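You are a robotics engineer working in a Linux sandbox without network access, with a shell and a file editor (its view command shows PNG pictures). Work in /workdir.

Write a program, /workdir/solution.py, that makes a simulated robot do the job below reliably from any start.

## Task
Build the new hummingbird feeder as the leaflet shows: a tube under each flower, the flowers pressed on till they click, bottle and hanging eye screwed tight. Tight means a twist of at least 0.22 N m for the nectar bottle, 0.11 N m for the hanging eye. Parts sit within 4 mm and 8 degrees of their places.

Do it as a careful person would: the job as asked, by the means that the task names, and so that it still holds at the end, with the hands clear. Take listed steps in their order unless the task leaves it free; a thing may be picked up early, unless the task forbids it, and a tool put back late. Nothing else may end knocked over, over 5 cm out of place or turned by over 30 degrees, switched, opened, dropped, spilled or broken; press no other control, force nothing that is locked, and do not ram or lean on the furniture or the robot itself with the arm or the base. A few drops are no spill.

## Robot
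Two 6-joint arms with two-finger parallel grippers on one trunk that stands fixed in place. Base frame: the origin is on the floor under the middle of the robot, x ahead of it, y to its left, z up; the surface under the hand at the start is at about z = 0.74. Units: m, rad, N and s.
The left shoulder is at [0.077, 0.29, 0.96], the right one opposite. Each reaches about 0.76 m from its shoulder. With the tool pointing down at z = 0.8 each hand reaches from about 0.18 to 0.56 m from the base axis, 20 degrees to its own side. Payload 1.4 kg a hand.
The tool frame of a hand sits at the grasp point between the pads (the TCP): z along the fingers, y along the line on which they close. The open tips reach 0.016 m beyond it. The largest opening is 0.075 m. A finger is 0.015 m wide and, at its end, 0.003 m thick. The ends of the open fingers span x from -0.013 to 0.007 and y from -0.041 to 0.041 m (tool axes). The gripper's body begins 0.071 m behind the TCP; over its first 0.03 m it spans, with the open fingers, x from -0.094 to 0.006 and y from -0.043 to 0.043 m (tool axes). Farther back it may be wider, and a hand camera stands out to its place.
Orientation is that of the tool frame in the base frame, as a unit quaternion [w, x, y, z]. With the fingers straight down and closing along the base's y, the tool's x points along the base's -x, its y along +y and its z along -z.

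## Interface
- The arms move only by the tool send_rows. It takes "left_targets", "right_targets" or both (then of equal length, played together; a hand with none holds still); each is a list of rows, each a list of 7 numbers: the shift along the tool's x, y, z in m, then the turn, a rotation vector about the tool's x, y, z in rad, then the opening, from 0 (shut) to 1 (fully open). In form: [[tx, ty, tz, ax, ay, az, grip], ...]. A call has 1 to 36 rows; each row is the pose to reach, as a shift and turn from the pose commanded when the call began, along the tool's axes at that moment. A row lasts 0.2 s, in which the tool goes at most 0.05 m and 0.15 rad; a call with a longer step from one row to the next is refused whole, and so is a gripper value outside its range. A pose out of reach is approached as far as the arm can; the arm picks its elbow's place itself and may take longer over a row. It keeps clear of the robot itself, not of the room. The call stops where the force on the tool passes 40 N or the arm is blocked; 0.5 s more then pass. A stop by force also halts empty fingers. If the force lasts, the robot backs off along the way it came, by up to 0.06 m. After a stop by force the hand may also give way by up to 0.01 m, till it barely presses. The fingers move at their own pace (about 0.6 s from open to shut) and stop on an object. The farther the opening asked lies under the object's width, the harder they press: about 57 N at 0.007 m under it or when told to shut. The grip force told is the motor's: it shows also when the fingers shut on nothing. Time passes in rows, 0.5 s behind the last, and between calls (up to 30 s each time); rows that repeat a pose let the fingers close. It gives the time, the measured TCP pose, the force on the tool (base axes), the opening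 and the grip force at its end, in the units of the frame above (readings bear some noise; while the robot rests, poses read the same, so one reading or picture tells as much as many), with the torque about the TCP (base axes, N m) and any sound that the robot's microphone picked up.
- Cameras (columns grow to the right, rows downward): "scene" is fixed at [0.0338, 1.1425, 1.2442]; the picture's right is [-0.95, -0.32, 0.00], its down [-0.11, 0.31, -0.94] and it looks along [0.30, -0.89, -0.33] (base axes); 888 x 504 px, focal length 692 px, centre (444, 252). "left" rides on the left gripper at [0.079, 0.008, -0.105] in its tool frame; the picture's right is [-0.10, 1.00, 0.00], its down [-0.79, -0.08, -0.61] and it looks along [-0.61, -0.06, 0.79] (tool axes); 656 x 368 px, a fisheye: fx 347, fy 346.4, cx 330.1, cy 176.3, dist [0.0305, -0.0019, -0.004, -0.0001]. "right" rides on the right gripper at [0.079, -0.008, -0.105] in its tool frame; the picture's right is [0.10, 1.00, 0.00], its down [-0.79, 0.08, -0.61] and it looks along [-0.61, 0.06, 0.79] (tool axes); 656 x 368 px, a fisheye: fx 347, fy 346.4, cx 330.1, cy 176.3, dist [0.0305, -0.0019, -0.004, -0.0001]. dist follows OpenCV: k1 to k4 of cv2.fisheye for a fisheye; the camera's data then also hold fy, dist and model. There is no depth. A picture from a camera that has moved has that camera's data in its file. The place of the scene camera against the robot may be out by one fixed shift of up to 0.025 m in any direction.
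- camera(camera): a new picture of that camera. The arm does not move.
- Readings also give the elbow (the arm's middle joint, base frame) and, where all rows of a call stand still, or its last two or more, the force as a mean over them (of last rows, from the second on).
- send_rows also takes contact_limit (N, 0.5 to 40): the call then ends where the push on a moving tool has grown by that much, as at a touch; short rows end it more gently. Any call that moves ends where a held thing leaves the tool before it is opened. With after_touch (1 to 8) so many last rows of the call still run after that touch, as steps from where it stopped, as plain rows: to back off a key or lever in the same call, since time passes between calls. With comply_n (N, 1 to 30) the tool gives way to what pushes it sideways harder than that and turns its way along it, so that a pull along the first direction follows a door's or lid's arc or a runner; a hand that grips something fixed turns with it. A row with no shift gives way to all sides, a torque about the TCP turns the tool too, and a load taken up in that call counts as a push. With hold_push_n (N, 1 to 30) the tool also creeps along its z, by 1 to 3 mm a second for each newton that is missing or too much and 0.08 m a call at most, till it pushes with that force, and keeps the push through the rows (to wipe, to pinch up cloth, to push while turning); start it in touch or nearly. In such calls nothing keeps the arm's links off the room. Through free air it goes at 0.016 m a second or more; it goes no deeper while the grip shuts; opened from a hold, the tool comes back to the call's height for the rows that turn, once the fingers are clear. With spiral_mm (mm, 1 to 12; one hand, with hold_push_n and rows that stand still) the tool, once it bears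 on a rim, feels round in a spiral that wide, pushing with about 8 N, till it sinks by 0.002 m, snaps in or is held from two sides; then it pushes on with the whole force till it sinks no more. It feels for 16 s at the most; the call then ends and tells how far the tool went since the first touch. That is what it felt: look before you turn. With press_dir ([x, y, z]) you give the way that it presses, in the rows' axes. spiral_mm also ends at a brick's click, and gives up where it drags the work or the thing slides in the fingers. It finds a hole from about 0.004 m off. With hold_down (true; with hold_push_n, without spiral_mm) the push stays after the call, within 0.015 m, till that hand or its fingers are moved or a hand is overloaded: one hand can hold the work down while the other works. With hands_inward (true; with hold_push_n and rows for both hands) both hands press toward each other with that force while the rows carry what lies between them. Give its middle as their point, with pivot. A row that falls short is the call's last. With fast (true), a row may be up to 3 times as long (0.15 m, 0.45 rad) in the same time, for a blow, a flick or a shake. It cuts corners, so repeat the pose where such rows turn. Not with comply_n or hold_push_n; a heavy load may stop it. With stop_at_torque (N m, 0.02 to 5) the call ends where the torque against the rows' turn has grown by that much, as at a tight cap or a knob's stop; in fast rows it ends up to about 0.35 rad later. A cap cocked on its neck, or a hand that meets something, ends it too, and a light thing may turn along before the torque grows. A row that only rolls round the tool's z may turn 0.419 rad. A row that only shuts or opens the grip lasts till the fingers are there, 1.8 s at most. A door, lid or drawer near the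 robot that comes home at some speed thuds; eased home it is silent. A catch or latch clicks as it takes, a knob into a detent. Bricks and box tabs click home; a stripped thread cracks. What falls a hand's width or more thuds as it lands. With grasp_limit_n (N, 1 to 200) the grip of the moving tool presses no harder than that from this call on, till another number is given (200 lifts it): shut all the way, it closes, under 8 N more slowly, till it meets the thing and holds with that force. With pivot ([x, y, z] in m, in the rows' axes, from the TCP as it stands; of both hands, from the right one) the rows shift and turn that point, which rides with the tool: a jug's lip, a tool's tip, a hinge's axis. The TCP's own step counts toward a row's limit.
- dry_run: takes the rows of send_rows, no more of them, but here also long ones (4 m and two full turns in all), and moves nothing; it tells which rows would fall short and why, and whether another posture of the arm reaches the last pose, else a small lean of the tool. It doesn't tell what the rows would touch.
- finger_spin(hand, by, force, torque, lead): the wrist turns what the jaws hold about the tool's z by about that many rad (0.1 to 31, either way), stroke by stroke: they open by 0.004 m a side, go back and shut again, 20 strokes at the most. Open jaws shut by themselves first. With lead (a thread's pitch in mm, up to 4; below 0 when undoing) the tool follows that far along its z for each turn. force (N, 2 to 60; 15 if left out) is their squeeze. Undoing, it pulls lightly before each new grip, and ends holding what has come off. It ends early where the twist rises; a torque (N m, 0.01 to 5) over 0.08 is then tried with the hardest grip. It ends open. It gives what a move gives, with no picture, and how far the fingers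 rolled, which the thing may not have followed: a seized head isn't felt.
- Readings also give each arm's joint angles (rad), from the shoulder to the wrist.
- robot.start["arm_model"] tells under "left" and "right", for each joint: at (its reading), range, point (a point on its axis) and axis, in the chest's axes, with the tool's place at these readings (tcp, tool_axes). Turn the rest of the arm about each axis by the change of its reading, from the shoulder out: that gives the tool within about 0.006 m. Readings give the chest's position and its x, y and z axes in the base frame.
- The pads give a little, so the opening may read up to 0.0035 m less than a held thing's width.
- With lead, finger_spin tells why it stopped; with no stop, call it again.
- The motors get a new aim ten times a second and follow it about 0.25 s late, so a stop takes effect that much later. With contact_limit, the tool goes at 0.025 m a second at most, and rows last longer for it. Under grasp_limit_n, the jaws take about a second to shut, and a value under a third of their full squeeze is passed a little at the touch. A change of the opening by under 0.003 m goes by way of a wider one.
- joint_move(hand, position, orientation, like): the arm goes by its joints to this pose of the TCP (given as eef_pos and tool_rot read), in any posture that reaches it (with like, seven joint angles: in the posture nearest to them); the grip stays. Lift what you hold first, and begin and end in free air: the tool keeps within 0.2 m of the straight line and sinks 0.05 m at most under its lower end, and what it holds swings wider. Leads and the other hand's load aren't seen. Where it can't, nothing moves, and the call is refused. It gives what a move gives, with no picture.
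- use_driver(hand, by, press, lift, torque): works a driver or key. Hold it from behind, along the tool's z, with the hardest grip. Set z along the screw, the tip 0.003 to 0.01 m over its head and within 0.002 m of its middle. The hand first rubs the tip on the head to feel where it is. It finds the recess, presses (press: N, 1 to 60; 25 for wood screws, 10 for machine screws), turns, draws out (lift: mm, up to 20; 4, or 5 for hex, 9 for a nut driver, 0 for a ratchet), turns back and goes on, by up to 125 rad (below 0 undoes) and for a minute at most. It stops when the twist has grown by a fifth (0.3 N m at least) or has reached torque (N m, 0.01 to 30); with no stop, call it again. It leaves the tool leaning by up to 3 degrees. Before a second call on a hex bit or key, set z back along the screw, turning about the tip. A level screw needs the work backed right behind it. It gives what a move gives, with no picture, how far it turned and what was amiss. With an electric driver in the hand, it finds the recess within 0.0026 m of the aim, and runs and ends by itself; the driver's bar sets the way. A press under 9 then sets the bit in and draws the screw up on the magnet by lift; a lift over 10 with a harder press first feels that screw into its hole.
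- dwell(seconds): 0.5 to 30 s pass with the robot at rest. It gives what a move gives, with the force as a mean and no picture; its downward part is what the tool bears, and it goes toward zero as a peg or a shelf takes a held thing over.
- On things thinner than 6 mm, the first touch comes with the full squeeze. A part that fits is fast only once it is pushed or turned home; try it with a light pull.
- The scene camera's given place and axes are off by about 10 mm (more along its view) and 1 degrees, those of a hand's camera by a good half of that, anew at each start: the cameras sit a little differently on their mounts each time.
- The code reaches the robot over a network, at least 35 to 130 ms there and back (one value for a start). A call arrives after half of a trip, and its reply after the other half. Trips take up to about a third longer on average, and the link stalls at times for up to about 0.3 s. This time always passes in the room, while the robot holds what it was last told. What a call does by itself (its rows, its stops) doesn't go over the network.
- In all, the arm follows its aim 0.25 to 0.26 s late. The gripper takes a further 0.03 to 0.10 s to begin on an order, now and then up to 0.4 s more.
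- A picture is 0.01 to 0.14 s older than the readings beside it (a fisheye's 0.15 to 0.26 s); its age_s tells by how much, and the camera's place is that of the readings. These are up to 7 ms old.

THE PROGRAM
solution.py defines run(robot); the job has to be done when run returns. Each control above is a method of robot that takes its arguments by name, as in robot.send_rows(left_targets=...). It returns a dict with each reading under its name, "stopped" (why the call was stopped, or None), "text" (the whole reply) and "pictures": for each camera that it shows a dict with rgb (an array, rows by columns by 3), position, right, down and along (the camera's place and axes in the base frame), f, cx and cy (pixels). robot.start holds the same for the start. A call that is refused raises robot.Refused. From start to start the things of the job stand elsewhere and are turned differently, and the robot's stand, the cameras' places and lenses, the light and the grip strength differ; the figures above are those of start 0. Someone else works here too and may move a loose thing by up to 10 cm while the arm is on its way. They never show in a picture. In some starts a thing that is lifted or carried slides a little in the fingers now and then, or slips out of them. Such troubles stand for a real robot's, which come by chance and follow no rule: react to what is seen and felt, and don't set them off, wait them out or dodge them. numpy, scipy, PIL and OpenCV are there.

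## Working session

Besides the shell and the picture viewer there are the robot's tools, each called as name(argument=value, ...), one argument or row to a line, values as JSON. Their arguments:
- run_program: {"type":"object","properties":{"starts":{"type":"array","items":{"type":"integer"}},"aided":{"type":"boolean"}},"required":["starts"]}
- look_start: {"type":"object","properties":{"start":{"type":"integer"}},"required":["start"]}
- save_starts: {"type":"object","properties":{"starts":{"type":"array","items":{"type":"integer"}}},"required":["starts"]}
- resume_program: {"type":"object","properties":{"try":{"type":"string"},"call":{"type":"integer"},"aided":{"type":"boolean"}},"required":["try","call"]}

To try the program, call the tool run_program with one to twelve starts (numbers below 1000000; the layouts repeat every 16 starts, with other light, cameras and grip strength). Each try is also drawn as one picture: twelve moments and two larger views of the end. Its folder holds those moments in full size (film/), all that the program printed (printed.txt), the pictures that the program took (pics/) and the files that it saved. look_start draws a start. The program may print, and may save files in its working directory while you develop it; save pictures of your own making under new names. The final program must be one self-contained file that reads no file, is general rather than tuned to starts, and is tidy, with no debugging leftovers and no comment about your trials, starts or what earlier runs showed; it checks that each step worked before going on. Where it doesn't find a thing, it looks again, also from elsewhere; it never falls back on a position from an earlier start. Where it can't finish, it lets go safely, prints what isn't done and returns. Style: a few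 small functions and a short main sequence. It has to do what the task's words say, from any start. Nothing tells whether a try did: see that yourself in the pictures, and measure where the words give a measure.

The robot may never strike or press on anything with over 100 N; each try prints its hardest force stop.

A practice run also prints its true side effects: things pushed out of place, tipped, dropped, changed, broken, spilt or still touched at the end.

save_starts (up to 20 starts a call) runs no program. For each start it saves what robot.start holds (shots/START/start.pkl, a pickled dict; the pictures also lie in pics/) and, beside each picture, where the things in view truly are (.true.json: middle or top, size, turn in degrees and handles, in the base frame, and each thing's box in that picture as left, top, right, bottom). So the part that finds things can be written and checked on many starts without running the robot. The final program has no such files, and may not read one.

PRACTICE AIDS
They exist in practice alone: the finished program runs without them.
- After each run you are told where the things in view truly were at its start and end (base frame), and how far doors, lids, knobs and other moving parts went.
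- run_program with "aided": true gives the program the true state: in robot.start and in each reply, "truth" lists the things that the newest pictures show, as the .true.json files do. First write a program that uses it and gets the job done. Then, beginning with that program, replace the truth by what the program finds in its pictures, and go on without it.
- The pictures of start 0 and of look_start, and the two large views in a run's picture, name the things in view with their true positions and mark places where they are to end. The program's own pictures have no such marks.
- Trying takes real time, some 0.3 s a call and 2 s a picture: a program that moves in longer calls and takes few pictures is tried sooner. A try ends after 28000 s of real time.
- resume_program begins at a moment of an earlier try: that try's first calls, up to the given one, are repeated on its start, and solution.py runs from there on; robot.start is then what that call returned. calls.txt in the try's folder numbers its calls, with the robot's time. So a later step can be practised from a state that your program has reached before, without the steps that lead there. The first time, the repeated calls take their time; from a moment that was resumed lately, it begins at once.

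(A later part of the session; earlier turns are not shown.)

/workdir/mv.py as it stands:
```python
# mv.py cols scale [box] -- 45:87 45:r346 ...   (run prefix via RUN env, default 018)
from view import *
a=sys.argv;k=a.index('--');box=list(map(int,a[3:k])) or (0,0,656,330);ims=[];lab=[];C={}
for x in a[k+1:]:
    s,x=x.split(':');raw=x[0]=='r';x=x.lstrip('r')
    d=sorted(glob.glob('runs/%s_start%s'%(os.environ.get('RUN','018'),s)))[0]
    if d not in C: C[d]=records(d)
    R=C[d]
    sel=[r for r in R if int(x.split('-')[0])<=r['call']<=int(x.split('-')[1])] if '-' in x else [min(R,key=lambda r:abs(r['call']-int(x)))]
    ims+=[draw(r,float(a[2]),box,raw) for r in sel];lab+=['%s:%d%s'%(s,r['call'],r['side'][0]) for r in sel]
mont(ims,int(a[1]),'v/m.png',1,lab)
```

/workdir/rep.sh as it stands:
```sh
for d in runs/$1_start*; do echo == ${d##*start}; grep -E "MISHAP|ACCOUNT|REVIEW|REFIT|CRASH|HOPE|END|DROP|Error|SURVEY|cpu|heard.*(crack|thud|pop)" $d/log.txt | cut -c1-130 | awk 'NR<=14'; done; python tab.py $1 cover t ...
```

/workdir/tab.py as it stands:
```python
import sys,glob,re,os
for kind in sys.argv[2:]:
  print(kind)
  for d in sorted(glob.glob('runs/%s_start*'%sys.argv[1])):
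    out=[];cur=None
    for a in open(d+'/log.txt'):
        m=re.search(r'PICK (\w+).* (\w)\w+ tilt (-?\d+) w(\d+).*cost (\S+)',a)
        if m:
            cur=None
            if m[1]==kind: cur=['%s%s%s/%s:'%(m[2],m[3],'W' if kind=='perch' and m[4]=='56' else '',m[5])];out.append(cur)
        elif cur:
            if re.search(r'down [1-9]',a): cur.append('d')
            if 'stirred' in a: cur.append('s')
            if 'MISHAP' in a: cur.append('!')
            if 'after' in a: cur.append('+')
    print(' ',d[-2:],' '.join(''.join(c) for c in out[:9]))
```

run_program(
  starts=[97,101,110,114,118,120,121,122,125,139,147,148],
)

```text
start 97: the program ran to its end; ended at 1538 s after 986 calls; force stops 0; side effects: none; picture: runs/039_start97/film.png
truly, at the start (base frame, m): feeder basin middle [0.511, -0.006, 0.773], turned -92.0 degrees; feeder cover middle [0.623, 0.323, 0.751], turned 153.0 degrees; feed tube middle [0.378, 0.1, 0.756], turned -114.0 degrees; feeder perch middle [0.318, -0.11, 0.765], turned -88.0 degrees; feed tube middle [0.45, 0.185, 0.756], turned -119.0 degrees; feeder perch middle [0.319, -0.156, 0.765], turned -88.0 degrees; feed tube middle [0.364, 0.143, 0.756], turned 53.0 degrees; feeder perch middle [0.321, -0.202, 0.765], turned -88.0 degrees; feed tube middle [0.387, 0.458, 0.756], turned -46.0 degrees; feeder perch middle [0.322, -0.248, 0.765], turned -88.0 degrees; feed tube middle [0.358, 0.044, 0.756], turned -11.0 degrees; feeder perch middle [0.323, -0.294, 0.765], turned -88.0 degrees; seal ring middle [0.296, 0.318, 0.743], turned 3.0 degrees; ant moat middle [0.463, 0.459, 0.753], turned -146.0 degrees; feeder flower middle [0.511, 0.154, 0.75], turned 84.0 degrees; feeder flower middle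 [0.431, -0.44, 0.75], turned -133.0 degrees
truly, at the end (base frame, m): feeder basin middle [0.374, 0.045, 0.773], turned -94.0 degrees; feeder cover middle [0.362, 0.044, 0.779], turned 122.0 degrees; feeder perch middle [0.287, 0.114, 0.767], turned -40.0 degrees; feeder perch middle [0.391, -0.055, 0.767], turned -76.0 degrees; feeder perch middle [0.278, -0.009, 0.767], turned -148.0 degrees; feeder perch middle [0.406, 0.142, 0.767], turned -112.0 degrees; feeder perch middle [0.47, 0.038, 0.767], turned -5.0 degrees; seal ring middle [0.366, 0.047, 0.793], turned -78.0 degrees; ant moat middle [0.367, 0.046, 0.909], turned 153.0 degrees; feeder flower middle [0.384, 0.092, 0.783], turned 13.0 degrees; feeder flower middle [0.327, 0.078, 0.783], turned -112.0 degrees; feeder flower middle [0.323, 0.019, 0.783], turned -140.0 degrees; feeder flower middle [0.415, 0.042, 0.783], turned 176.0 degrees; feeder flower middle [0.378, -0.003, 0.783], turned -83.0 degrees; nectar bottle middle [0.366, 0.046, 0.864], turned 72.0 degrees; hanging eye middle [0.366, 0.046, 0.944], turned -178.0 degrees
The feeder is built.

start 101: the program ran to its end; ended at 1346 s after 836 calls; force stops 0; side effects: none; picture: runs/039_start101/film.png
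truly, at the start (base frame, m): feeder basin middle [0.39, -0.134, 0.773], turned 2.0 degrees; feeder cover middle [0.507, 0.114, 0.751], turned -106.0 degrees; feed tube middle [0.377, 0.067, 0.756], turned 147.0 degrees; feeder perch middle [0.301, -0.296, 0.765], turned -87.0 degrees; feed tube middle [0.453, 0.289, 0.756], turned 145.0 degrees; feeder perch middle [0.303, -0.342, 0.765], turned -87.0 degrees; feed tube middle [0.248, -0.075, 0.756], turned -11.0 degrees; feeder perch middle [0.306, -0.388, 0.765], turned -87.0 degrees; feed tube middle [0.369, 0.175, 0.756], turned -111.0 degrees; feeder perch middle [0.309, -0.434, 0.765], turned -87.0 degrees; feed tube middle [0.272, 0.184, 0.756], turned 70.0 degrees; feeder perch middle [0.311, -0.48, 0.765], turned -87.0 degrees; seal ring middle [0.335, 0.35, 0.743], turned -24.0 degrees; ant moat middle [0.705, 0.155, 0.753], turned 146.0 degrees; feeder flower middle [0.381, -0.378, 0.75], turned -74.0 degrees; feeder flower middle [0.561, -0.048, 0.75], turned -130.0 degrees
truly, at the end (base frame, m): feeder basin middle [0.39, -0.132, 0.773], turned 2.0 degrees; feeder cover middle [0.392, -0.143, 0.779], turned -143.0 degrees; feeder perch middle [0.453, -0.222, 0.767], turned 128.0 degrees; feeder perch middle [0.291, -0.11, 0.767], turned -17.0 degrees; feeder perch middle [0.387, -0.036, 0.767], turned 91.0 degrees; feeder perch middle [0.332, -0.226, 0.767], turned 55.0 degrees; feeder perch middle [0.488, -0.105, 0.767], turned 20.0 degrees; seal ring middle [0.391, -0.14, 0.793], turned -126.0 degrees; ant moat middle [0.39, -0.14, 0.909], turned 144.0 degrees; feeder flower middle [0.437, -0.123, 0.783], turned -46.0 degrees; feeder flower middle [0.42, -0.18, 0.783], turned -179.0 degrees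; feeder flower middle [0.342, -0.125, 0.783], turned 59.0 degrees; feeder flower middle [0.361, -0.181, 0.783], turned 44.0 degrees; feeder flower middle [0.389, -0.09, 0.783], turned -75.0 degrees; nectar bottle middle [0.39, -0.14, 0.864], turned 98.0 degrees; hanging eye middle [0.391, -0.14, 0.944], turned -178.0 degrees
The feeder is built.

start 110: the program ran to its end; ended at 1734 s after 1049 calls; force stops 1, the hardest at 40 N; side effects: none; picture: runs/039_start110/film.png
truly, at the start (base frame, m): feeder basin middle [0.529, 0.024, 0.773], turned 93.0 degrees; feeder cover middle [0.565, 0.275, 0.751], turned -105.0 degrees; feed tube middle [0.424, 0.424, 0.756], turned -40.0 degrees; feeder perch middle [0.305, -0.154, 0.765], turned -90.0 degrees; feed tube middle [0.448, 0.229, 0.756], turned -176.0 degrees; feeder perch middle [0.305, -0.2, 0.765], turned -90.0 degrees; feed tube middle [0.443, 0.188, 0.756], turned 161.0 degrees; feeder perch middle [0.305, -0.246, 0.765], turned -90.0 degrees; feed tube middle [0.292, 0.294, 0.756], turned 150.0 degrees; feeder perch middle [0.305, -0.292, 0.765], turned -90.0 degrees; feed tube middle [0.433, -0.119, 0.756], turned 73.0 degrees; feeder perch middle [0.305, -0.338, 0.765], turned -90.0 degrees; seal ring middle [0.302, 0.122, 0.743], turned 5.0 degrees; ant moat middle [0.521, 0.485, 0.753], turned -68.0 degrees; feeder flower middle [0.589, -0.387, 0.75], turned -140.0 degrees; feeder flower middle [0.472, -0.387, 0.75], turned -94.0 degrees
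truly, at the end (base frame, m): feeder basin middle [0.431, 0.085, 0.773], turned 80.0 degrees; feeder cover middle [0.441, 0.081, 0.779], turned -136.0 degrees; feeder perch middle [0.424, 0.187, 0.767], turned -82.0 degrees; feeder perch middle [0.39, -0.008, 0.767], turned -118.0 degrees; feeder perch middle [0.336, 0.101, 0.767], turned 170.0 degrees; feeder perch middle [0.532, 0.13, 0.767], turned -154.0 degrees; feeder perch middle [0.511, 0.009, 0.767], turned 134.0 degrees; seal ring middle [0.439, 0.085, 0.793], turned -46.0 degrees; ant moat middle [0.438, 0.084, 0.909], turned -149.0 degrees; feeder flower middle [0.473, 0.047, 0.783], turned -67.0 degrees; feeder flower middle [0.483, 0.105, 0.783], turned 69.0 degrees; feeder flower middle [0.389, 0.092, 0.783], turned -127.0 degrees; feeder flower middle [0.415, 0.039, 0.783], turned -142.0 degrees; feeder flower middle [0.431, 0.133, 0.783], turned 72.0 degrees; nectar bottle middle [0.438, 0.084, 0.864], turned 26.0 degrees; hanging eye middle [0.438, 0.084, 0.947], turned 150.0 degrees
Cannot go on: no eye is to be seen.
Not done: 1 x eye.

start 114: the program ran to its end; ended at 1559 s after 945 calls; force stops 0; side effects: none; picture: runs/039_start114/film.png
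truly, at the start (base frame, m): feeder basin middle [0.508, -0.016, 0.773], turned -87.0 degrees; feeder cover middle [0.63, 0.326, 0.751], turned 88.0 degrees; feed tube middle [0.467, 0.138, 0.756], turned 117.0 degrees; feeder perch middle [0.343, -0.26, 0.765], turned -87.0 degrees; feed tube middle [0.524, 0.14, 0.756], turned -116.0 degrees; feeder perch middle [0.345, -0.306, 0.765], turned -87.0 degrees; feed tube middle [0.368, -0.07, 0.756], turned -170.0 degrees; feeder perch middle [0.348, -0.352, 0.765], turned -87.0 degrees; feed tube middle [0.3, -0.033, 0.756], turned -166.0 degrees; feeder perch middle [0.35, -0.398, 0.765], turned -87.0 degrees; feed tube middle [0.399, 0.243, 0.756], turned -82.0 degrees; feeder perch middle [0.352, -0.444, 0.765], turned -87.0 degrees; seal ring middle [0.307, 0.136, 0.743], turned 172.0 degrees; ant moat middle [0.465, 0.413, 0.753], turned -136.0 degrees; feeder flower middle [0.283, -0.348, 0.75], turned -21.0 degrees; feeder flower middle [0.465, -0.298, 0.75], turned 52.0 degrees
truly, at the end (base frame, m): feeder basin middle [0.385, 0.0, 0.773], turned -87.0 degrees; feeder cover middle [0.374, 0.002, 0.779], turned 57.0 degrees; feeder perch middle [0.405, 0.1, 0.767], turned -105.0 degrees; feeder perch middle [0.482, 0.004, 0.767], turned 3.0 degrees; feeder perch middle [0.291, 0.056, 0.767], turned 147.0 degrees; feeder perch middle [0.415, -0.098, 0.767], turned 111.0 degrees; feeder perch middle [0.297, -0.066, 0.767], turned 39.0 degrees; seal ring middle [0.378, -0.001, 0.793], turned 145.0 degrees; ant moat middle [0.379, 0.0, 0.909], turned 165.0 degrees; feeder flower middle [0.335, 0.027, 0.783], turned 27.0 degrees; feeder flower middle [0.395, -0.047, 0.783], turned 100.0 degrees; feeder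 flower middle [0.338, -0.032, 0.783], turned 81.0 degrees; feeder flower middle [0.39, 0.048, 0.783], turned -18.0 degrees; feeder flower middle [0.427, 0.002, 0.783], turned 25.0 degrees; nectar bottle middle [0.378, -0.001, 0.864], turned 73.0 degrees; perch block middle [0.353, -0.352, 0.749], turned -88.0 degrees
The feeder is built.

start 118: the program ran to its end; ended at 1485 s after 956 calls; force stops 0; side effects: none; picture: runs/039_start118/film.png
truly, at the start (base frame, m): feeder basin middle [0.461, 0.042, 0.773], turned -171.0 degrees; feeder cover middle [0.71, 0.386, 0.751], turned -172.0 degrees; feed tube middle [0.413, 0.38, 0.756], turned 32.0 degrees; feeder perch middle [0.314, -0.169, 0.765], turned -93.0 degrees; feed tube middle [0.251, 0.229, 0.756], turned 74.0 degrees; feeder perch middle [0.312, -0.215, 0.765], turned -93.0 degrees; feed tube middle [0.25, 0.167, 0.756], turned -151.0 degrees; feeder perch middle [0.309, -0.261, 0.765], turned -93.0 degrees; feed tube middle [0.239, 0.291, 0.756], turned -58.0 degrees; feeder perch middle [0.306, -0.307, 0.765], turned -93.0 degrees; feed tube middle [0.492, 0.19, 0.756], turned 46.0 degrees; feeder perch middle [0.304, -0.352, 0.765], turned -93.0 degrees; seal ring middle [0.235, 0.387, 0.743], turned -110.0 degrees; ant moat middle [0.419, 0.454, 0.753], turned -88.0 degrees; feeder flower middle [0.442, -0.168, 0.75], turned -180.0 degrees; feeder flower middle [0.257, 0.093, 0.75], turned -131.0 degrees
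truly, at the end (base frame, m): feeder basin middle [0.415, 0.029, 0.773], turned 39.0 degrees; feeder cover middle [0.422, 0.027, 0.779], turned -34.0 degrees; feeder perch middle [0.52, -0.005, 0.767], turned 165.0 degrees; feeder perch middle [0.477, 0.111, 0.767], turned 57.0 degrees; feeder perch middle [0.354, 0.105, 0.767], turned 129.0 degrees; feeder perch middle [0.424, -0.081, 0.767], turned -87.0 degrees; feeder perch middle [0.322, -0.014, 0.767], turned 20.0 degrees; seal ring middle [0.418, 0.023, 0.793], turned -16.0 degrees; ant moat middle [0.419, 0.022, 0.909], turned -148.0 degrees; feeder flower middle [0.39, 0.063, 0.783], turned 5.0 degrees; feeder flower middle [0.448, 0.065, 0.783], turned 121.0 degrees; feeder flower middle [0.468, 0.01, 0.783], turned 35.0 degrees; feeder flower middle [0.373, 0.006, 0.783], turned 36.0 degrees; feeder flower middle [0.422, -0.026, 0.783], turned 36.0 degrees; nectar bottle middle [0.42, 0.023, 0.864], turned -134.0 degrees; hanging eye middle [0.42, 0.023, 0.944], turned 46.0 degrees
The feeder is built.

start 120: the program ran to its end; ended at 1349 s after 844 calls; force stops 0; side effects: none; picture: runs/039_start120/film.png
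truly, at the start (base frame, m): feeder basin middle [0.355, 0.036, 0.773], turned -81.0 degrees; feeder cover middle [0.421, 0.268, 0.751], turned 2.0 degrees; feed tube middle [0.198, 0.375, 0.756], turned 166.0 degrees; feeder perch middle [0.269, -0.136, 0.765], turned -81.0 degrees; feed tube middle [0.217, 0.248, 0.756], turned -156.0 degrees; feeder perch middle [0.276, -0.181, 0.765], turned -81.0 degrees; feed tube middle [0.489, 0.468, 0.756], turned 94.0 degrees; feeder perch middle [0.283, -0.227, 0.765], turned -81.0 degrees; feed tube middle [0.556, 0.353, 0.756], turned 153.0 degrees; feeder perch middle [0.29, -0.272, 0.765], turned -81.0 degrees; feed tube middle [0.367, 0.399, 0.756], turned 171.0 degrees; feeder perch middle [0.297, -0.318, 0.765], turned -81.0 degrees; seal ring middle [0.34, 0.448, 0.743], turned 84.0 degrees; ant moat middle [0.418, 0.484, 0.753], turned 98.0 degrees; feeder flower middle [0.206, -0.184, 0.75], turned 132.0 degrees; feeder flower middle [0.192, -0.024, 0.75], turned 32.0 degrees
truly, at the end (base frame, m): feeder basin middle [0.355, 0.036, 0.773], turned -81.0 degrees; feeder cover middle [0.348, 0.04, 0.779], turned -9.0 degrees; feeder perch middle [0.255, 0.083, 0.767], turned -27.0 degrees; feeder perch middle [0.395, -0.057, 0.767], turned -62.0 degrees; feeder perch middle [0.274, -0.039, 0.767], turned -135.0 degrees; feeder perch middle [0.45, 0.051, 0.767], turned 9.0 degrees; feeder perch middle [0.364, 0.137, 0.767], turned 81.0 degrees; seal ring middle [0.347, 0.036, 0.793], turned 32.0 degrees; ant moat middle [0.348, 0.036, 0.909], turned 30.0 degrees; feeder flower middle [0.397, 0.044, 0.783], turned 72.0 degrees; feeder flower middle [0.355, 0.085, 0.783], turned 30.0 degrees; feeder flower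 middle [0.303, 0.058, 0.783], turned -126.0 degrees; feeder flower middle [0.312, 0.0, 0.783], turned 34.0 degrees; feeder flower middle [0.37, -0.009, 0.783], turned -66.0 degrees; nectar bottle middle [0.348, 0.035, 0.864], turned 150.0 degrees; hanging eye middle [0.348, 0.035, 0.944], turned 21.0 degrees
The feeder is built.

start 121: the program ran to its end; ended at 1343 s after 874 calls; force stops 0; side effects: none; picture: runs/039_start121/film.png
truly, at the start (base frame, m): feeder basin middle [0.438, 0.027, 0.773], turned -15.0 degrees; feeder cover middle [0.597, 0.404, 0.751], turned 164.0 degrees; feed tube middle [0.469, 0.332, 0.756], turned 75.0 degrees; feeder perch middle [0.308, -0.159, 0.765], turned -103.0 degrees; feed tube middle [0.433, 0.191, 0.756], turned -54.0 degrees; feeder perch middle [0.298, -0.203, 0.765], turned -103.0 degrees; feed tube middle [0.256, 0.461, 0.756], turned -27.0 degrees; feeder perch middle [0.287, -0.248, 0.765], turned -103.0 degrees; feed tube middle [0.279, -0.019, 0.756], turned -74.0 degrees; feeder perch middle [0.276, -0.293, 0.765], turned -103.0 degrees; feed tube middle [0.256, 0.254, 0.756], turned -131.0 degrees; feeder perch middle [0.266, -0.338, 0.765], turned -103.0 degrees; seal ring middle [0.581, 0.201, 0.743], turned -173.0 degrees; ant moat middle [0.409, 0.446, 0.753], turned 100.0 degrees; feeder flower middle [0.262, -0.098, 0.75], turned 168.0 degrees; feeder flower middle [0.262, 0.026, 0.75], turned 125.0 degrees
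truly, at the end (base frame, m): feeder basin middle [0.344, -0.006, 0.773], turned -165.0 degrees; feeder cover middle [0.342, 0.005, 0.779], turned -21.0 degrees; feeder perch middle [0.379, 0.099, 0.767], turned 69.0 degrees; feeder perch middle [0.446, -0.005, 0.767], turned 177.0 degrees; feeder perch middle [0.261, 0.067, 0.767], turned 141.0 degrees; feeder perch middle [0.255, -0.056, 0.767], turned -147.0 degrees; feeder perch middle [0.369, -0.1, 0.767], turned -75.0 degrees; seal ring middle [0.341, 0.002, 0.793], turned 159.0 degrees; ant moat middle [0.342, 0.0, 0.909], turned 40.0 degrees; feeder flower middle [0.391, -0.001, 0.783], turned 62.0 degrees; feeder flower middle [0.354, -0.047, 0.783], turned 47.0 degrees; feeder flower middle [0.359, 0.048, 0.783], turned 177.0 degrees; feeder flower middle [0.299, -0.025, 0.783], turned 33.0 degrees; feeder flower middle [0.302, 0.033, 0.783], turned -154.0 degrees; nectar bottle middle [0.342, 0.001, 0.864], turned -10.0 degrees; hanging eye middle [0.342, 0.001, 0.944], turned -162.0 degrees
The feeder is built.

start 122: the program ran to its end; ended at 1434 s after 901 calls; force stops 0; side effects: none; picture: runs/039_start122/film.png
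truly, at the start (base frame, m): feeder basin middle [0.483, -0.15, 0.773], turned -91.0 degrees; feeder cover middle [0.595, 0.084, 0.751], turned -84.0 degrees; feed tube middle [0.435, 0.0, 0.756], turned 150.0 degrees; feeder perch middle [0.36, -0.313, 0.765], turned -87.0 degrees; feed tube middle [0.45, 0.146, 0.756], turned 67.0 degrees; feeder perch middle [0.363, -0.359, 0.765], turned -87.0 degrees; feed tube middle [0.325, -0.088, 0.756], turned 60.0 degrees; feeder perch middle [0.365, -0.405, 0.765], turned -87.0 degrees; feed tube middle [0.655, -0.123, 0.756], turned 14.0 degrees; feeder perch middle [0.367, -0.451, 0.765], turned -87.0 degrees; feed tube middle [0.638, 0.28, 0.756], turned 87.0 degrees; feeder perch middle [0.369, -0.497, 0.765], turned -87.0 degrees; seal ring middle [0.693, 0.355, 0.743], turned 40.0 degrees; ant moat middle [0.766, 0.159, 0.753], turned -43.0 degrees; feeder flower middle [0.297, -0.322, 0.75], turned -16.0 degrees; feeder flower middle [0.627, -0.209, 0.75], turned 167.0 degrees
truly, at the end (base frame, m): feeder basin middle [0.483, -0.149, 0.773], turned -92.0 degrees; feeder cover middle [0.478, -0.15, 0.779], turned -92.0 degrees; feeder perch middle [0.579, -0.153, 0.767], turned -2.0 degrees; feeder perch middle [0.504, -0.248, 0.767], turned -74.0 degrees; feeder perch middle [0.393, -0.085, 0.767], turned -38.0 degrees; feeder perch middle [0.389, -0.207, 0.767], turned 34.0 degrees; feeder perch middle [0.511, -0.051, 0.767], turned 70.0 degrees; seal ring middle [0.474, -0.148, 0.793], turned -10.0 degrees; ant moat middle [0.475, -0.149, 0.909], turned -153.0 degrees; feeder flower middle [0.492, -0.103, 0.783], turned 64.0 degrees; feeder flower middle [0.525, -0.152, 0.783], turned -152.0 degrees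; feeder flower middle [0.436, -0.118, 0.783], turned 166.0 degrees; feeder flower middle [0.433, -0.177, 0.783], turned 175.0 degrees; feeder flower middle [0.488, -0.198, 0.783], turned 164.0 degrees; nectar bottle middle [0.475, -0.149, 0.864], turned 42.0 degrees; hanging eye middle [0.475, -0.149, 0.944], turned -17.0 degrees
The feeder is built.

start 125: the program ran to its end; ended at 1400 s after 895 calls; force stops 0; side effects: none; picture: runs/039_start125/film.png
truly, at the start (base frame, m): feeder basin middle [0.405, -0.075, 0.773], turned -89.0 degrees; feeder cover middle [0.535, 0.175, 0.751], turned -89.0 degrees; feed tube middle [0.456, 0.297, 0.756], turned -166.0 degrees; feeder perch middle [0.308, -0.278, 0.765], turned -89.0 degrees; feed tube middle [0.331, 0.339, 0.756], turned 46.0 degrees; feeder perch middle [0.309, -0.324, 0.765], turned -89.0 degrees; feed tube middle [0.563, 0.325, 0.756], turned 87.0 degrees; feeder perch middle [0.309, -0.371, 0.765], turned -90.0 degrees; feed tube middle [0.422, 0.23, 0.756], turned 54.0 degrees; feeder perch middle [0.311, -0.416, 0.765], turned -89.0 degrees; feed tube middle [0.249, 0.106, 0.756], turned -28.0 degrees; feeder perch middle [0.312, -0.462, 0.765], turned -89.0 degrees; seal ring middle [0.261, 0.375, 0.743], turned -33.0 degrees; ant moat middle [0.372, 0.399, 0.753], turned 111.0 degrees; feeder flower middle [0.246, -0.02, 0.75], turned 115.0 degrees; feeder flower middle [0.567, -0.239, 0.75], turned 96.0 degrees
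truly, at the end (base frame, m): feeder basin middle [0.405, -0.076, 0.773], turned -90.0 degrees; feeder cover middle [0.398, -0.08, 0.779], turned -162.0 degrees; feeder perch middle [0.429, -0.176, 0.767], turned -72.0 degrees; feeder perch middle [0.313, -0.015, 0.767], turned -37.0 degrees; feeder perch middle [0.501, -0.077, 0.767], turned -1.0 degrees; feeder perch middle [0.43, 0.022, 0.767], turned 71.0 degrees; feeder perch middle [0.313, -0.138, 0.767], turned 35.0 degrees; seal ring middle [0.397, -0.075, 0.793], turned -22.0 degrees; ant moat middle [0.398, -0.076, 0.909], turned 53.0 degrees; feeder flower middle [0.447, -0.077, 0.783], turned 63.0 degrees; feeder flower middle [0.412, -0.124, 0.783], turned 123.0 degrees; feeder flower middle [0.356, -0.047, 0.783], turned 5.0 degrees; feeder flower middle [0.412, -0.029, 0.783], turned 169.0 degrees; feeder flower middle [0.356, -0.106, 0.783], turned 51.0 degrees; nectar bottle middle [0.398, -0.076, 0.864], turned 165.0 degrees; hanging eye middle [0.398, -0.076, 0.944], turned -2.0 degrees
The feeder is built.

start 139: the program ran to its end; ended at 1505 s after 921 calls; force stops 0; side effects: none; picture: runs/039_start139/film.png
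truly, at the start (base frame, m): feeder basin middle [0.429, -0.116, 0.773], turned -101.0 degrees; feeder cover middle [0.413, 0.125, 0.751], turned -7.0 degrees; feed tube middle [0.19, -0.079, 0.756], turned -163.0 degrees; feeder perch middle [0.297, -0.345, 0.765], turned -88.0 degrees; feed tube middle [0.224, 0.131, 0.756], turned 93.0 degrees; feeder perch middle [0.299, -0.391, 0.765], turned -88.0 degrees; feed tube middle [0.229, -0.121, 0.756], turned -174.0 degrees; feeder perch middle [0.301, -0.437, 0.765], turned -88.0 degrees; feed tube middle [0.28, -0.058, 0.746], turned -137.0 degrees; feeder perch middle [0.302, -0.483, 0.765], turned -88.0 degrees; feed tube middle [0.224, -0.293, 0.756], turned 155.0 degrees; feeder perch middle [0.304, -0.529, 0.765], turned -87.0 degrees; seal ring middle [0.37, 0.327, 0.743], turned -159.0 degrees; ant moat middle [0.566, 0.344, 0.753], turned -132.0 degrees; feeder flower middle [0.253, -0.062, 0.75], turned 164.0 degrees; feeder flower middle [0.292, -0.275, 0.75], turned 150.0 degrees
truly, at the end (base frame, m): feeder basin middle [0.429, -0.117, 0.773], turned -102.0 degrees; feeder cover middle [0.423, -0.112, 0.779], turned -30.0 degrees; feeder perch middle [0.433, -0.219, 0.767], turned 95.0 degrees; feeder perch middle [0.327, -0.158, 0.767], turned 24.0 degrees; feeder perch middle [0.352, -0.038, 0.767], turned -48.0 degrees; feeder perch middle [0.474, -0.026, 0.767], turned 59.0 degrees; feeder perch middle [0.523, -0.137, 0.767], turned -12.0 degrees; seal ring middle [0.422, -0.114, 0.793], turned 140.0 degrees; ant moat middle [0.422, -0.116, 0.909], turned 168.0 degrees; feeder flower middle [0.446, -0.072, 0.783], turned -151.0 degrees; feeder flower middle [0.388, -0.078, 0.783], turned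 135.0 degrees; feeder flower middle [0.47, -0.126, 0.783], turned -51.0 degrees; feeder flower middle [0.426, -0.165, 0.783], turned -165.0 degrees; feeder flower middle [0.375, -0.136, 0.783], turned 168.0 degrees; nectar bottle middle [0.422, -0.115, 0.864], turned -47.0 degrees; hanging eye middle [0.422, -0.115, 0.944], turned 0.0 degrees
The feeder is built.

start 147: the program ran to its end; ended at 1556 s after 1015 calls; force stops 0; side effects: none; picture: runs/039_start147/film.png
truly, at the start (base frame, m): feeder basin middle [0.54, 0.076, 0.773], turned -85.0 degrees; feeder cover middle [0.629, 0.302, 0.751], turned -87.0 degrees; feed tube middle [0.357, 0.236, 0.756], turned 154.0 degrees; feeder perch middle [0.425, -0.116, 0.765], turned -91.0 degrees; feed tube middle [0.386, 0.106, 0.756], turned 18.0 degrees; feeder perch middle [0.424, -0.162, 0.765], turned -91.0 degrees; feed tube middle [0.488, 0.455, 0.756], turned -90.0 degrees; feeder perch middle [0.423, -0.208, 0.765], turned -91.0 degrees; feed tube middle [0.575, 0.477, 0.756], turned -113.0 degrees; feeder perch middle [0.423, -0.254, 0.765], turned -91.0 degrees; feed tube middle [0.502, 0.255, 0.756], turned 64.0 degrees; feeder perch middle [0.422, -0.3, 0.765], turned -91.0 degrees; seal ring middle [0.351, 0.366, 0.743], turned 115.0 degrees; ant moat middle [0.525, 0.541, 0.753], turned 36.0 degrees; feeder flower middle [0.539, -0.293, 0.75], turned 62.0 degrees; feeder flower middle [0.693, 0.088, 0.75], turned 0.0 degrees
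truly, at the end (base frame, m): feeder basin middle [0.353, 0.026, 0.773], turned 122.0 degrees; feeder cover middle [0.357, 0.029, 0.779], turned 122.0 degrees; feeder perch middle [0.398, 0.128, 0.767], turned 68.0 degrees; feeder perch middle [0.28, 0.097, 0.767], turned 141.0 degrees; feeder perch middle [0.463, 0.024, 0.767], turned 176.0 degrees; feeder perch middle [0.271, -0.026, 0.767], turned -147.0 degrees; feeder perch middle [0.385, -0.071, 0.767], turned -76.0 degrees; seal ring middle [0.359, 0.03, 0.793], turned 108.0 degrees; ant moat middle [0.36, 0.031, 0.909], turned -30.0 degrees; feeder flower middle [0.379, 0.077, 0.783], turned -54.0 degrees; feeder flower middle [0.373, -0.018, 0.783], turned 173.0 degrees; feeder flower middle [0.318, 0.004, 0.783], turned 4.0 degrees; feeder flower middle [0.322, 0.063, 0.783], turned 90.0 degrees; feeder flower middle [0.41, 0.028, 0.783], turned 77.0 degrees; nectar bottle middle [0.359, 0.03, 0.864], turned -171.0 degrees; hanging eye middle [0.359, 0.03, 0.944], turned 3.0 degrees
The feeder is built.

start 148: the program ran to its end; ended at 1620 s after 982 calls; force stops 2, the hardest at 40 N; side effects: none; picture: runs/039_start148/film.png
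truly, at the start (base frame, m): feeder basin middle [0.493, -0.132, 0.773], turned -82.0 degrees; feeder cover middle [0.573, 0.111, 0.751], turned 106.0 degrees; feed tube middle [0.718, 0.262, 0.756], turned -76.0 degrees; feeder perch middle [0.426, -0.351, 0.765], turned -95.0 degrees; feed tube middle [0.714, 0.122, 0.756], turned 144.0 degrees; feeder perch middle [0.422, -0.396, 0.765], turned -95.0 degrees; feed tube middle [0.351, 0.166, 0.756], turned 141.0 degrees; feeder perch middle [0.418, -0.442, 0.765], turned -95.0 degrees; feed tube middle [0.653, -0.045, 0.756], turned -177.0 degrees; feeder perch middle [0.414, -0.488, 0.765], turned -95.0 degrees; feed tube middle [0.339, -0.134, 0.756], turned 2.0 degrees; feeder perch middle [0.409, -0.534, 0.765], turned -95.0 degrees; seal ring middle [0.702, 0.351, 0.743], turned -156.0 degrees; ant moat middle [0.768, 0.203, 0.753], turned -172.0 degrees; feeder flower middle [0.701, -0.281, 0.75], turned 141.0 degrees; feeder flower middle [0.755, -0.449, 0.75], turned 103.0 degrees
truly, at the end (base frame, m): feeder basin middle [0.388, -0.104, 0.773], turned 37.0 degrees; feeder cover middle [0.393, -0.114, 0.779], turned -179.0 degrees; feeder perch middle [0.33, -0.027, 0.767], turned -53.0 degrees; feeder perch middle [0.394, -0.214, 0.767], turned 90.0 degrees; feeder perch middle [0.492, -0.141, 0.767], turned -17.0 degrees; feeder perch middle [0.453, -0.025, 0.767], turned 54.0 degrees; feeder perch middle [0.295, -0.143, 0.767], turned 19.0 degrees; seal ring middle [0.393, -0.108, 0.793], turned 119.0 degrees; ant moat middle [0.393, -0.109, 0.909], turned 147.0 degrees; feeder flower middle [0.421, -0.069, 0.783], turned 157.0 degrees; feeder flower middle [0.362, -0.071, 0.783], turned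 176.0 degrees; feeder flower middle [0.44, -0.125, 0.783], turned 28.0 degrees; feeder flower middle [0.394, -0.161, 0.783], turned 144.0 degrees; feeder flower middle [0.345, -0.127, 0.783], turned -41.0 degrees; nectar bottle middle [0.393, -0.11, 0.864], turned 156.0 degrees; hanging eye middle [0.393, -0.11, 0.944], turned -176.0 degrees
The feeder is built.
```

```bash
cd /workdir && cp -r lib lib039 && sh rep.sh 039
```

```text
== 101
30 t52 SURVEY {} basin(389 -141 773 l0 h20 c2 m87) rack(304 -386 749 l0 h3 c2 m73)
30 t52 ACCOUNT perch [320.2 -495.2] False
836 t1346 cpu 50
== 110
31 t54 SURVEY {} basin(537 24 773 l0 h39 c2 m89)
31 t54 ACCOUNT tube [426.0 426.7] False
672 t1053 MISHAP stopped in row 4 (right hand): the force on the tool passed its limit at 40 N (the readings are from after the st
783 t1233 MISHAP the eye does not show where it was
817 t1287 MISHAP the eye does not show where it was
825 t1298 MISHAP the eye does not show where it was
831 t1309 MISHAP the eye does not show where it was
862 t1353 MISHAP the eye does not show where it was
912 t1449 REVIEW eye
1049 t1734 cpu 62
== 114
30 t53 SURVEY {} basin(501 -17 773 l0 h3 c2 m95) bottle(608 -94 766 l90 h84 c2 m93)
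284 t443 MISHAP the flower does not show where it was
945 t1559 cpu 60
== 118
30 t51 SURVEY {} basin(461 49 773 l0 h-9 c2 m84) bottle(604 -189 797 l44 h-1 c2 m83)
30 t51 ACCOUNT perch [315.6 -184.5] False
956 t1485 cpu 67
== 120
30 t51 SURVEY {} basin(349 35 773 l0 h9 c2 m82)
194 t290 ACCOUNT bottle [461.9 -356.2] True
315 t478 REVIEW flower
326 t502 REVIEW flower
844 t1349 cpu 65
== 121
30 t51 SURVEY {} basin(437 20 773 l0 h3 c2 m83)
874 t1343 cpu 58
== 122
30 t52 SURVEY {} basin(476 -150 773 l0 h-1 c2 m80)
901 t1434 cpu 68
== 125
30 t51 SURVEY {} basin(398 -76 773 l0 h1 c2 m82) bottle(351 -359 806 l38 h-149 c2 m96)
528 t774 MISHAP the ring does not show where it was
895 t1400 cpu 54
== 139
30 t54 SURVEY {} basin(422 -114 773 l0 h60 c2 m86) bottle(346 -216 766 l89 h-177 c2 m95) tube(280 -58 746 l84 h-98 c2 m93)
30 t54 ACCOUNT perch [298.8 -349.3] False
502 t779 ACCOUNT bottle [262.2 -234.7] True
921 t1505 cpu 71
== 147
30 t50 SURVEY {} basin(533 75 773 l0 h5 c2 m90)
1015 t1556 cpu 64
== 148
30 t52 SURVEY {} basin(488 -133 773 l0 h8 c2 m80)
252 t417 MISHAP the tube does not show where it was
792 t1281 MISHAP stopped in row 4 (left hand): the force on the tool passed its limit at 40 N (the readings are from after the sto
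800 t1294 MISHAP stopped in row 5 (left hand): the force on the tool passed its limit at 40 N (the readings are from after the sto
982 t1620 cpu 80
== 97
31 t54 SURVEY {} basin(505 -6 773 l0 h-2 c2 m77)
306 t455 MISHAP the fingers did not get round the flower
516 t757   REFIT perch 794.9 877.5
516 t757 MISHAP the perch has swung in the fingers
521 t768   REFIT perch 694.9 956.8
521 t768 MISHAP the perch has swung in the fingers
986 t1538 cpu 54
cover
  01 l28/0.3:d+
  10 l14/0.1:d+
  14 l28/0.4:d+
  18 l42/2.2: l14/0.1:d+
  20 l7/0.1:d+
  21 l21/0.3:d+
  22 l42/2.2:d+
  25 l14/0.2:d+
  39 r21/0.2:d+
  47 l28/0.4:d+
  48 l35/0.7:d+
  97 l28/0.4:d+
tube
  01 r7/-0.1:d+ r7/0.0:d+ l21/0.2:d+ r28/0.4:d+ r21/0.8:d+
  10 l7/-0.1:d+ r7/-0.1:d+ l7/-0.1:d+ l7/0.1:d+ l14/0.1:d+
  14 r14/-0.0:d+ l14/0.0:d+ r21/0.1:d+ l21/0.2:d+ l35/1.8:d+
  18 l7/-0.1:d+ l7/-0.0:d+ l7/-0.0:d+ l14/0.2:d+ l21/0.5:d+
  20 l7/-0.1:d+ l7/-0.1:d+ l14/0.0:d+ l-14/0.6:d+ l-14/0.5:d+
  21 l7/-0.1:d+ l7/-0.1:d+ l7/-0.0:d+ l21/0.2:d+ l21/0.4:d+
  22 r7/-0.1:d+ r7/-0.1:d+ r35/0.6:d+ l35/0.8:d+ r42/2.2:d+
  25 l7/-0.1:d+ r7/-0.1:d+ l14/-0.0:d+ l14/0.0:d+ l28/0.5:d+
  39 r42/3.5:d+ r-7/0.1:d+ r7/0.6:d+ l-21/1.0:d+ r0/1.1:d+
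  47 l14/0.0:d+ l21/0.1:d+ l21/0.2:d+ l28/0.6:d+ l35/0.9:d+
  48 r7/-0.1:dd+ r21/0.1:d+ l42/2.1:d+ r42/2.3:dd+ l56/12.7:! l49/6.3: l14/0.1:d+
  97 r14/-0.0:d+ l14/0.1:d+ r21/0.1:d+ l21/0.3:d+ l35/1.0:d+
flower
  01 r7/0.0:dd+ r7/0.0:d+ r0/0.1:d+ r14/0.1:d+ r28/0.6:d+
  10 r7/0.0:d+ r7/0.1:d+ r14/0.2:d+ r28/0.5:d+ r28/0.9:d+
  14 r7/0.1:d+ r7/0.1:! r7/0.1:d+ r14/0.1:d+ r21/0.3:d+ r7/1.4:d+
  18 l7/0.0:d+ l7/0.1:d+ r14/0.2:ddd+ r28/0.6:dd+ r28/0.8:d+
  20 r7/0.0:d+ r7/0.1:d+ r0/0.4:d+ l-14/7.7:d+ r-14/3.8:d+
  21 r7/0.0:d+ l7/0.1:d+ l7/0.1:d+ r14/0.1:d+ r21/0.4:d+
  22 r7/0.1:d+ r14/0.5:d+ r28/0.6:d+ r28/0.6:d+ r7/0.9:dd+
  25 r7/0.0:d+ r21/0.3:d+ r21/0.3:d+ r35/0.8:d+ r7/1.1:dd+
  39 r-7/0.6: r7/0.0:d+ r7/0.1:d+ r7/0.1:d+ r14/0.1:dd+ r14/0.2:dd+
  47 r14/0.1:d+ r14/0.1:d+ r14/0.2:dd+ r21/0.5:d+ l52/5.8: l7/0.1:d+
  48 r7/0.0:d+ r7/0.1:d+ r14/0.1:d+ r42/2.2:d+ r53/13.7: r7/0.1:d+
  97 r7/0.1:d+ r7/0.1:d+ l7/0.1:! r7/0.1:d+ l7/0.2:ddd+ r28/0.9:d+
perch
  01 r14W/0.1:d+ r7W/0.2:d+ r7W/0.2:d+ r7W/0.3:d+ r7W/0.4:d+
  10 l14W/0.1:d+ r7W/0.2:d+ r7W/0.3:d+ r-14W/0.9:d+ r28W/1.6:d+
  14 r7W/0.2:d+ r7W/0.4:d+ r7W/0.5:d+ r28W/0.6:d+ r21W/0.6:d+
  18 l21W/0.1:dd+ r7W/0.2:d+ r14W/0.4:d+ r7W/0.2:d+ r7W/0.3:d+
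  20 l7W/0.0:d+ l21W/0.1:d+ r7W/0.2:d+ r21W/0.4:dd+ r21W/0.5:d+
  21 r7W/0.1:d+ l28W/0.3:d+ r7W/0.3:d+ r0W/0.2:d+ r7W/0.4:d+
  22 r7W/0.1:d+ r7W/0.3:d+ r21W/0.3:d+ r7W/0.4:d+ r28W/0.5:d+
  25 r7W/0.1:d+ r14W/0.2:dd+ r21W/0.3:d+ r7W/0.4:d+ r7W/0.5:d+
  39 r14W/0.2:d+ r14W/0.2:d+ r7W/0.3:d+ r7W/0.1:d+ r0W/0.4:d+
  47 r7W/0.1:d+ r7W/0.3:d+ r7W/0.6:dd+ r7W/0.2:d+ r7W/0.4:d+
  48 r7W/0.2:d+ r14W/0.2:d+ r7W/0.3:d+ r7W/0.4:d+ r7W/0.4:d+
  97 l7W/0.0:d+ l21W/0.2:d+ r7W/0.2:d+ r28W/0.6:!!ddd+ r28W/0.7:d+
ring
  01 l28/0.7:d+
  10 l7/0.7:d+
  14 l7/0.4:d+
  18 l0/1.7:d+
  20 l7/0.4:d+
  21 l21/0.5:d+
  22 l42/2.4:d+
  25 l14/0.6:! l14/0.8:d+
  39 l28/0.6:d+
  47 l7/0.4:d+
  48 l35/1.2:d+
  97 l7/0.4:d+
bottle
  01 r21/0.1:+++++++
  10 r21/0.1:++++++!+++
  14 r28/5.5: l56/1.8:++++++++
  18 r21/2.7: r21/0.1:+++++++
  20 r14/0.0:+++++++
  21 r14/0.0:+++++++
  22 r14/0.0:+++++++
  25 r42/0.7: r7/0.0:+++++++
  39 r28/2.9: r0/0.1:+++++++
  47 l14/0.4: l14/0.0:+++++++
  48 r14/0.1:++++++++
  97 r14/0.0:+++++++
moat
  01 l49/2.5: r14/0.3:d+
  10 l14/0.1:d+
  14 l14/0.1:d+
  18 l21/0.1:d+
  20 l14/0.0:d+
  21 l14/0.0:d+
  22 l56/6.0: r21/0.1:d+
  25 l28/0.2:d+
  39 l35/0.7:d+
  47 l21/0.1:d+
  48 l54/3.2:!+ l54/4.0:!+ l54/5.2: l28/0.4:d+
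  97 l14/0.0:d+
eye
  01 r14/0.9:++++++++
  10 r28/0.5:!+!!!+!
  14 r21/0.1:+++++++++++++
  18 l-7/9.7:++++++++++++++
  20 r21/-0.0:+++++++++
  21 r14/-0.1:+++++++++
  22 r21/0.0:+++++++++++++
  25 r14/-0.0:+++++++++++++
  39 r14/0.0:+++++++++++
  47 r53/2.8: r21/0.1:++++++++++++++
  48 r14/-0.0:+++++++
  97 r21/0.1:++++++++++++++
```

```bash
cd /workdir && awk '$1>=775 && $1<=915' runs/039_start110/log.txt | cut -c1-130; RUN=039 python mv.py 8 2 265 60 395 190 -- 110:800-875
```

```text
775 t1223   tighten 30.0 -427.8 [417.0 51.2 924.5]
776 t1224   tighten -40.0 -418.5 [417.1 52.0 924.1]
777 t1225   tighten -30.0 -424.3 [426.2 65.5 924.0]
778 t1226   tighten 100.0 -461.4 [438.0 83.5 924.4]
783 t1233 MISHAP the eye does not show where it was
790 t1248   relocated 702.5 [439.5 84.7] 26
797 t1259   width 27.6
798 t1263   reply send_rows stopped in row 9 (left hand): the torque grew by the amount asked; the commanded pose is n {}
799 t1264   stroke -100.0 [437.9 84.8 925.5]
800 t1265   tighten 50.0 -1322.9 [436.9 83.9 923.5]
801 t1266   tighten 70.0 -1375.1 [436.6 83.7 923.5]
802 t1267   tighten 120.0 -1425.2 [436.7 83.8 923.5]
803 t1269   tighten 80.0 -1476.6 [436.8 83.7 923.4]
804 t1270   tighten 90.0 -1528.2 [436.8 83.7 923.5]
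805 t1271   tighten 70.0 -1578.1 [436.7 83.7 923.4]
806 t1272   tighten 110.0 -1626.1 [436.6 83.7 923.4]
807 t1273   tighten 80.0 -1675.5 [436.5 83.6 923.3]
808 t1275   tighten 60.0 -1722.8 [436.6 83.4 923.4]
809 t1276   tighten 50.0 -1767.6 [436.5 83.6 923.4]
810 t1277   tighten 110.0 -1812.6 [436.5 83.6 923.3]
811 t1278   tighten 50.0 -1863.0 [436.3 83.9 923.1]
815 t1283   after [0.1 -0.1 -0.3] 3.3 q0.56 True
817 t1287 MISHAP the eye does not show where it was
825 t1298 MISHAP the eye does not show where it was
831 t1309 MISHAP the eye does not show where it was
842 t1327   width 28.4
843 t1328   reply send_rows stopped in row 4 (left hand): the torque grew by the amount asked; the commanded pose is n {}
844 t1329   stroke -40.0 [438.9 85.1 924.9]
845 t1330   tighten 0.0 -1949.9 [437.4 84.6 922.3]
846 t1332   tighten 50.0 -1996.5 [437.1 84.6 922.2]
847 t1333   tighten 80.0 -2034.6 [437.1 84.6 922.2]
848 t1334   tighten 90.0 -2079.8 [437.1 84.6 922.1]
849 t1335   tighten 90.0 -2126.0 [437.3 84.7 922.1]
850 t1337   tighten 70.0 -2173.5 [437.2 84.6 922.1]
851 t1338   tighten 110.0 -2218.2 [437.3 84.5 922.1]
852 t1339   tighten 90.0 -2266.5 [437.8 84.5 921.9]
853 t1340   tighten -80.0 -2279.5 [438.1 84.5 921.7]
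854 t1342   tighten 20.0 -2280.7 [438.8 84.2 921.6]
855 t1343   tighten 10.0 -2282.1 [438.8 84.2 921.6]
856 t1344   tighten 0.0 -2282.1 [438.8 84.2 921.6]
860 t1349   after [-0.1 -0.1 -0.6] 2.8 q0.69 True
862 t1353 MISHAP the eye does not show where it was
912 t1449 REVIEW eye
```

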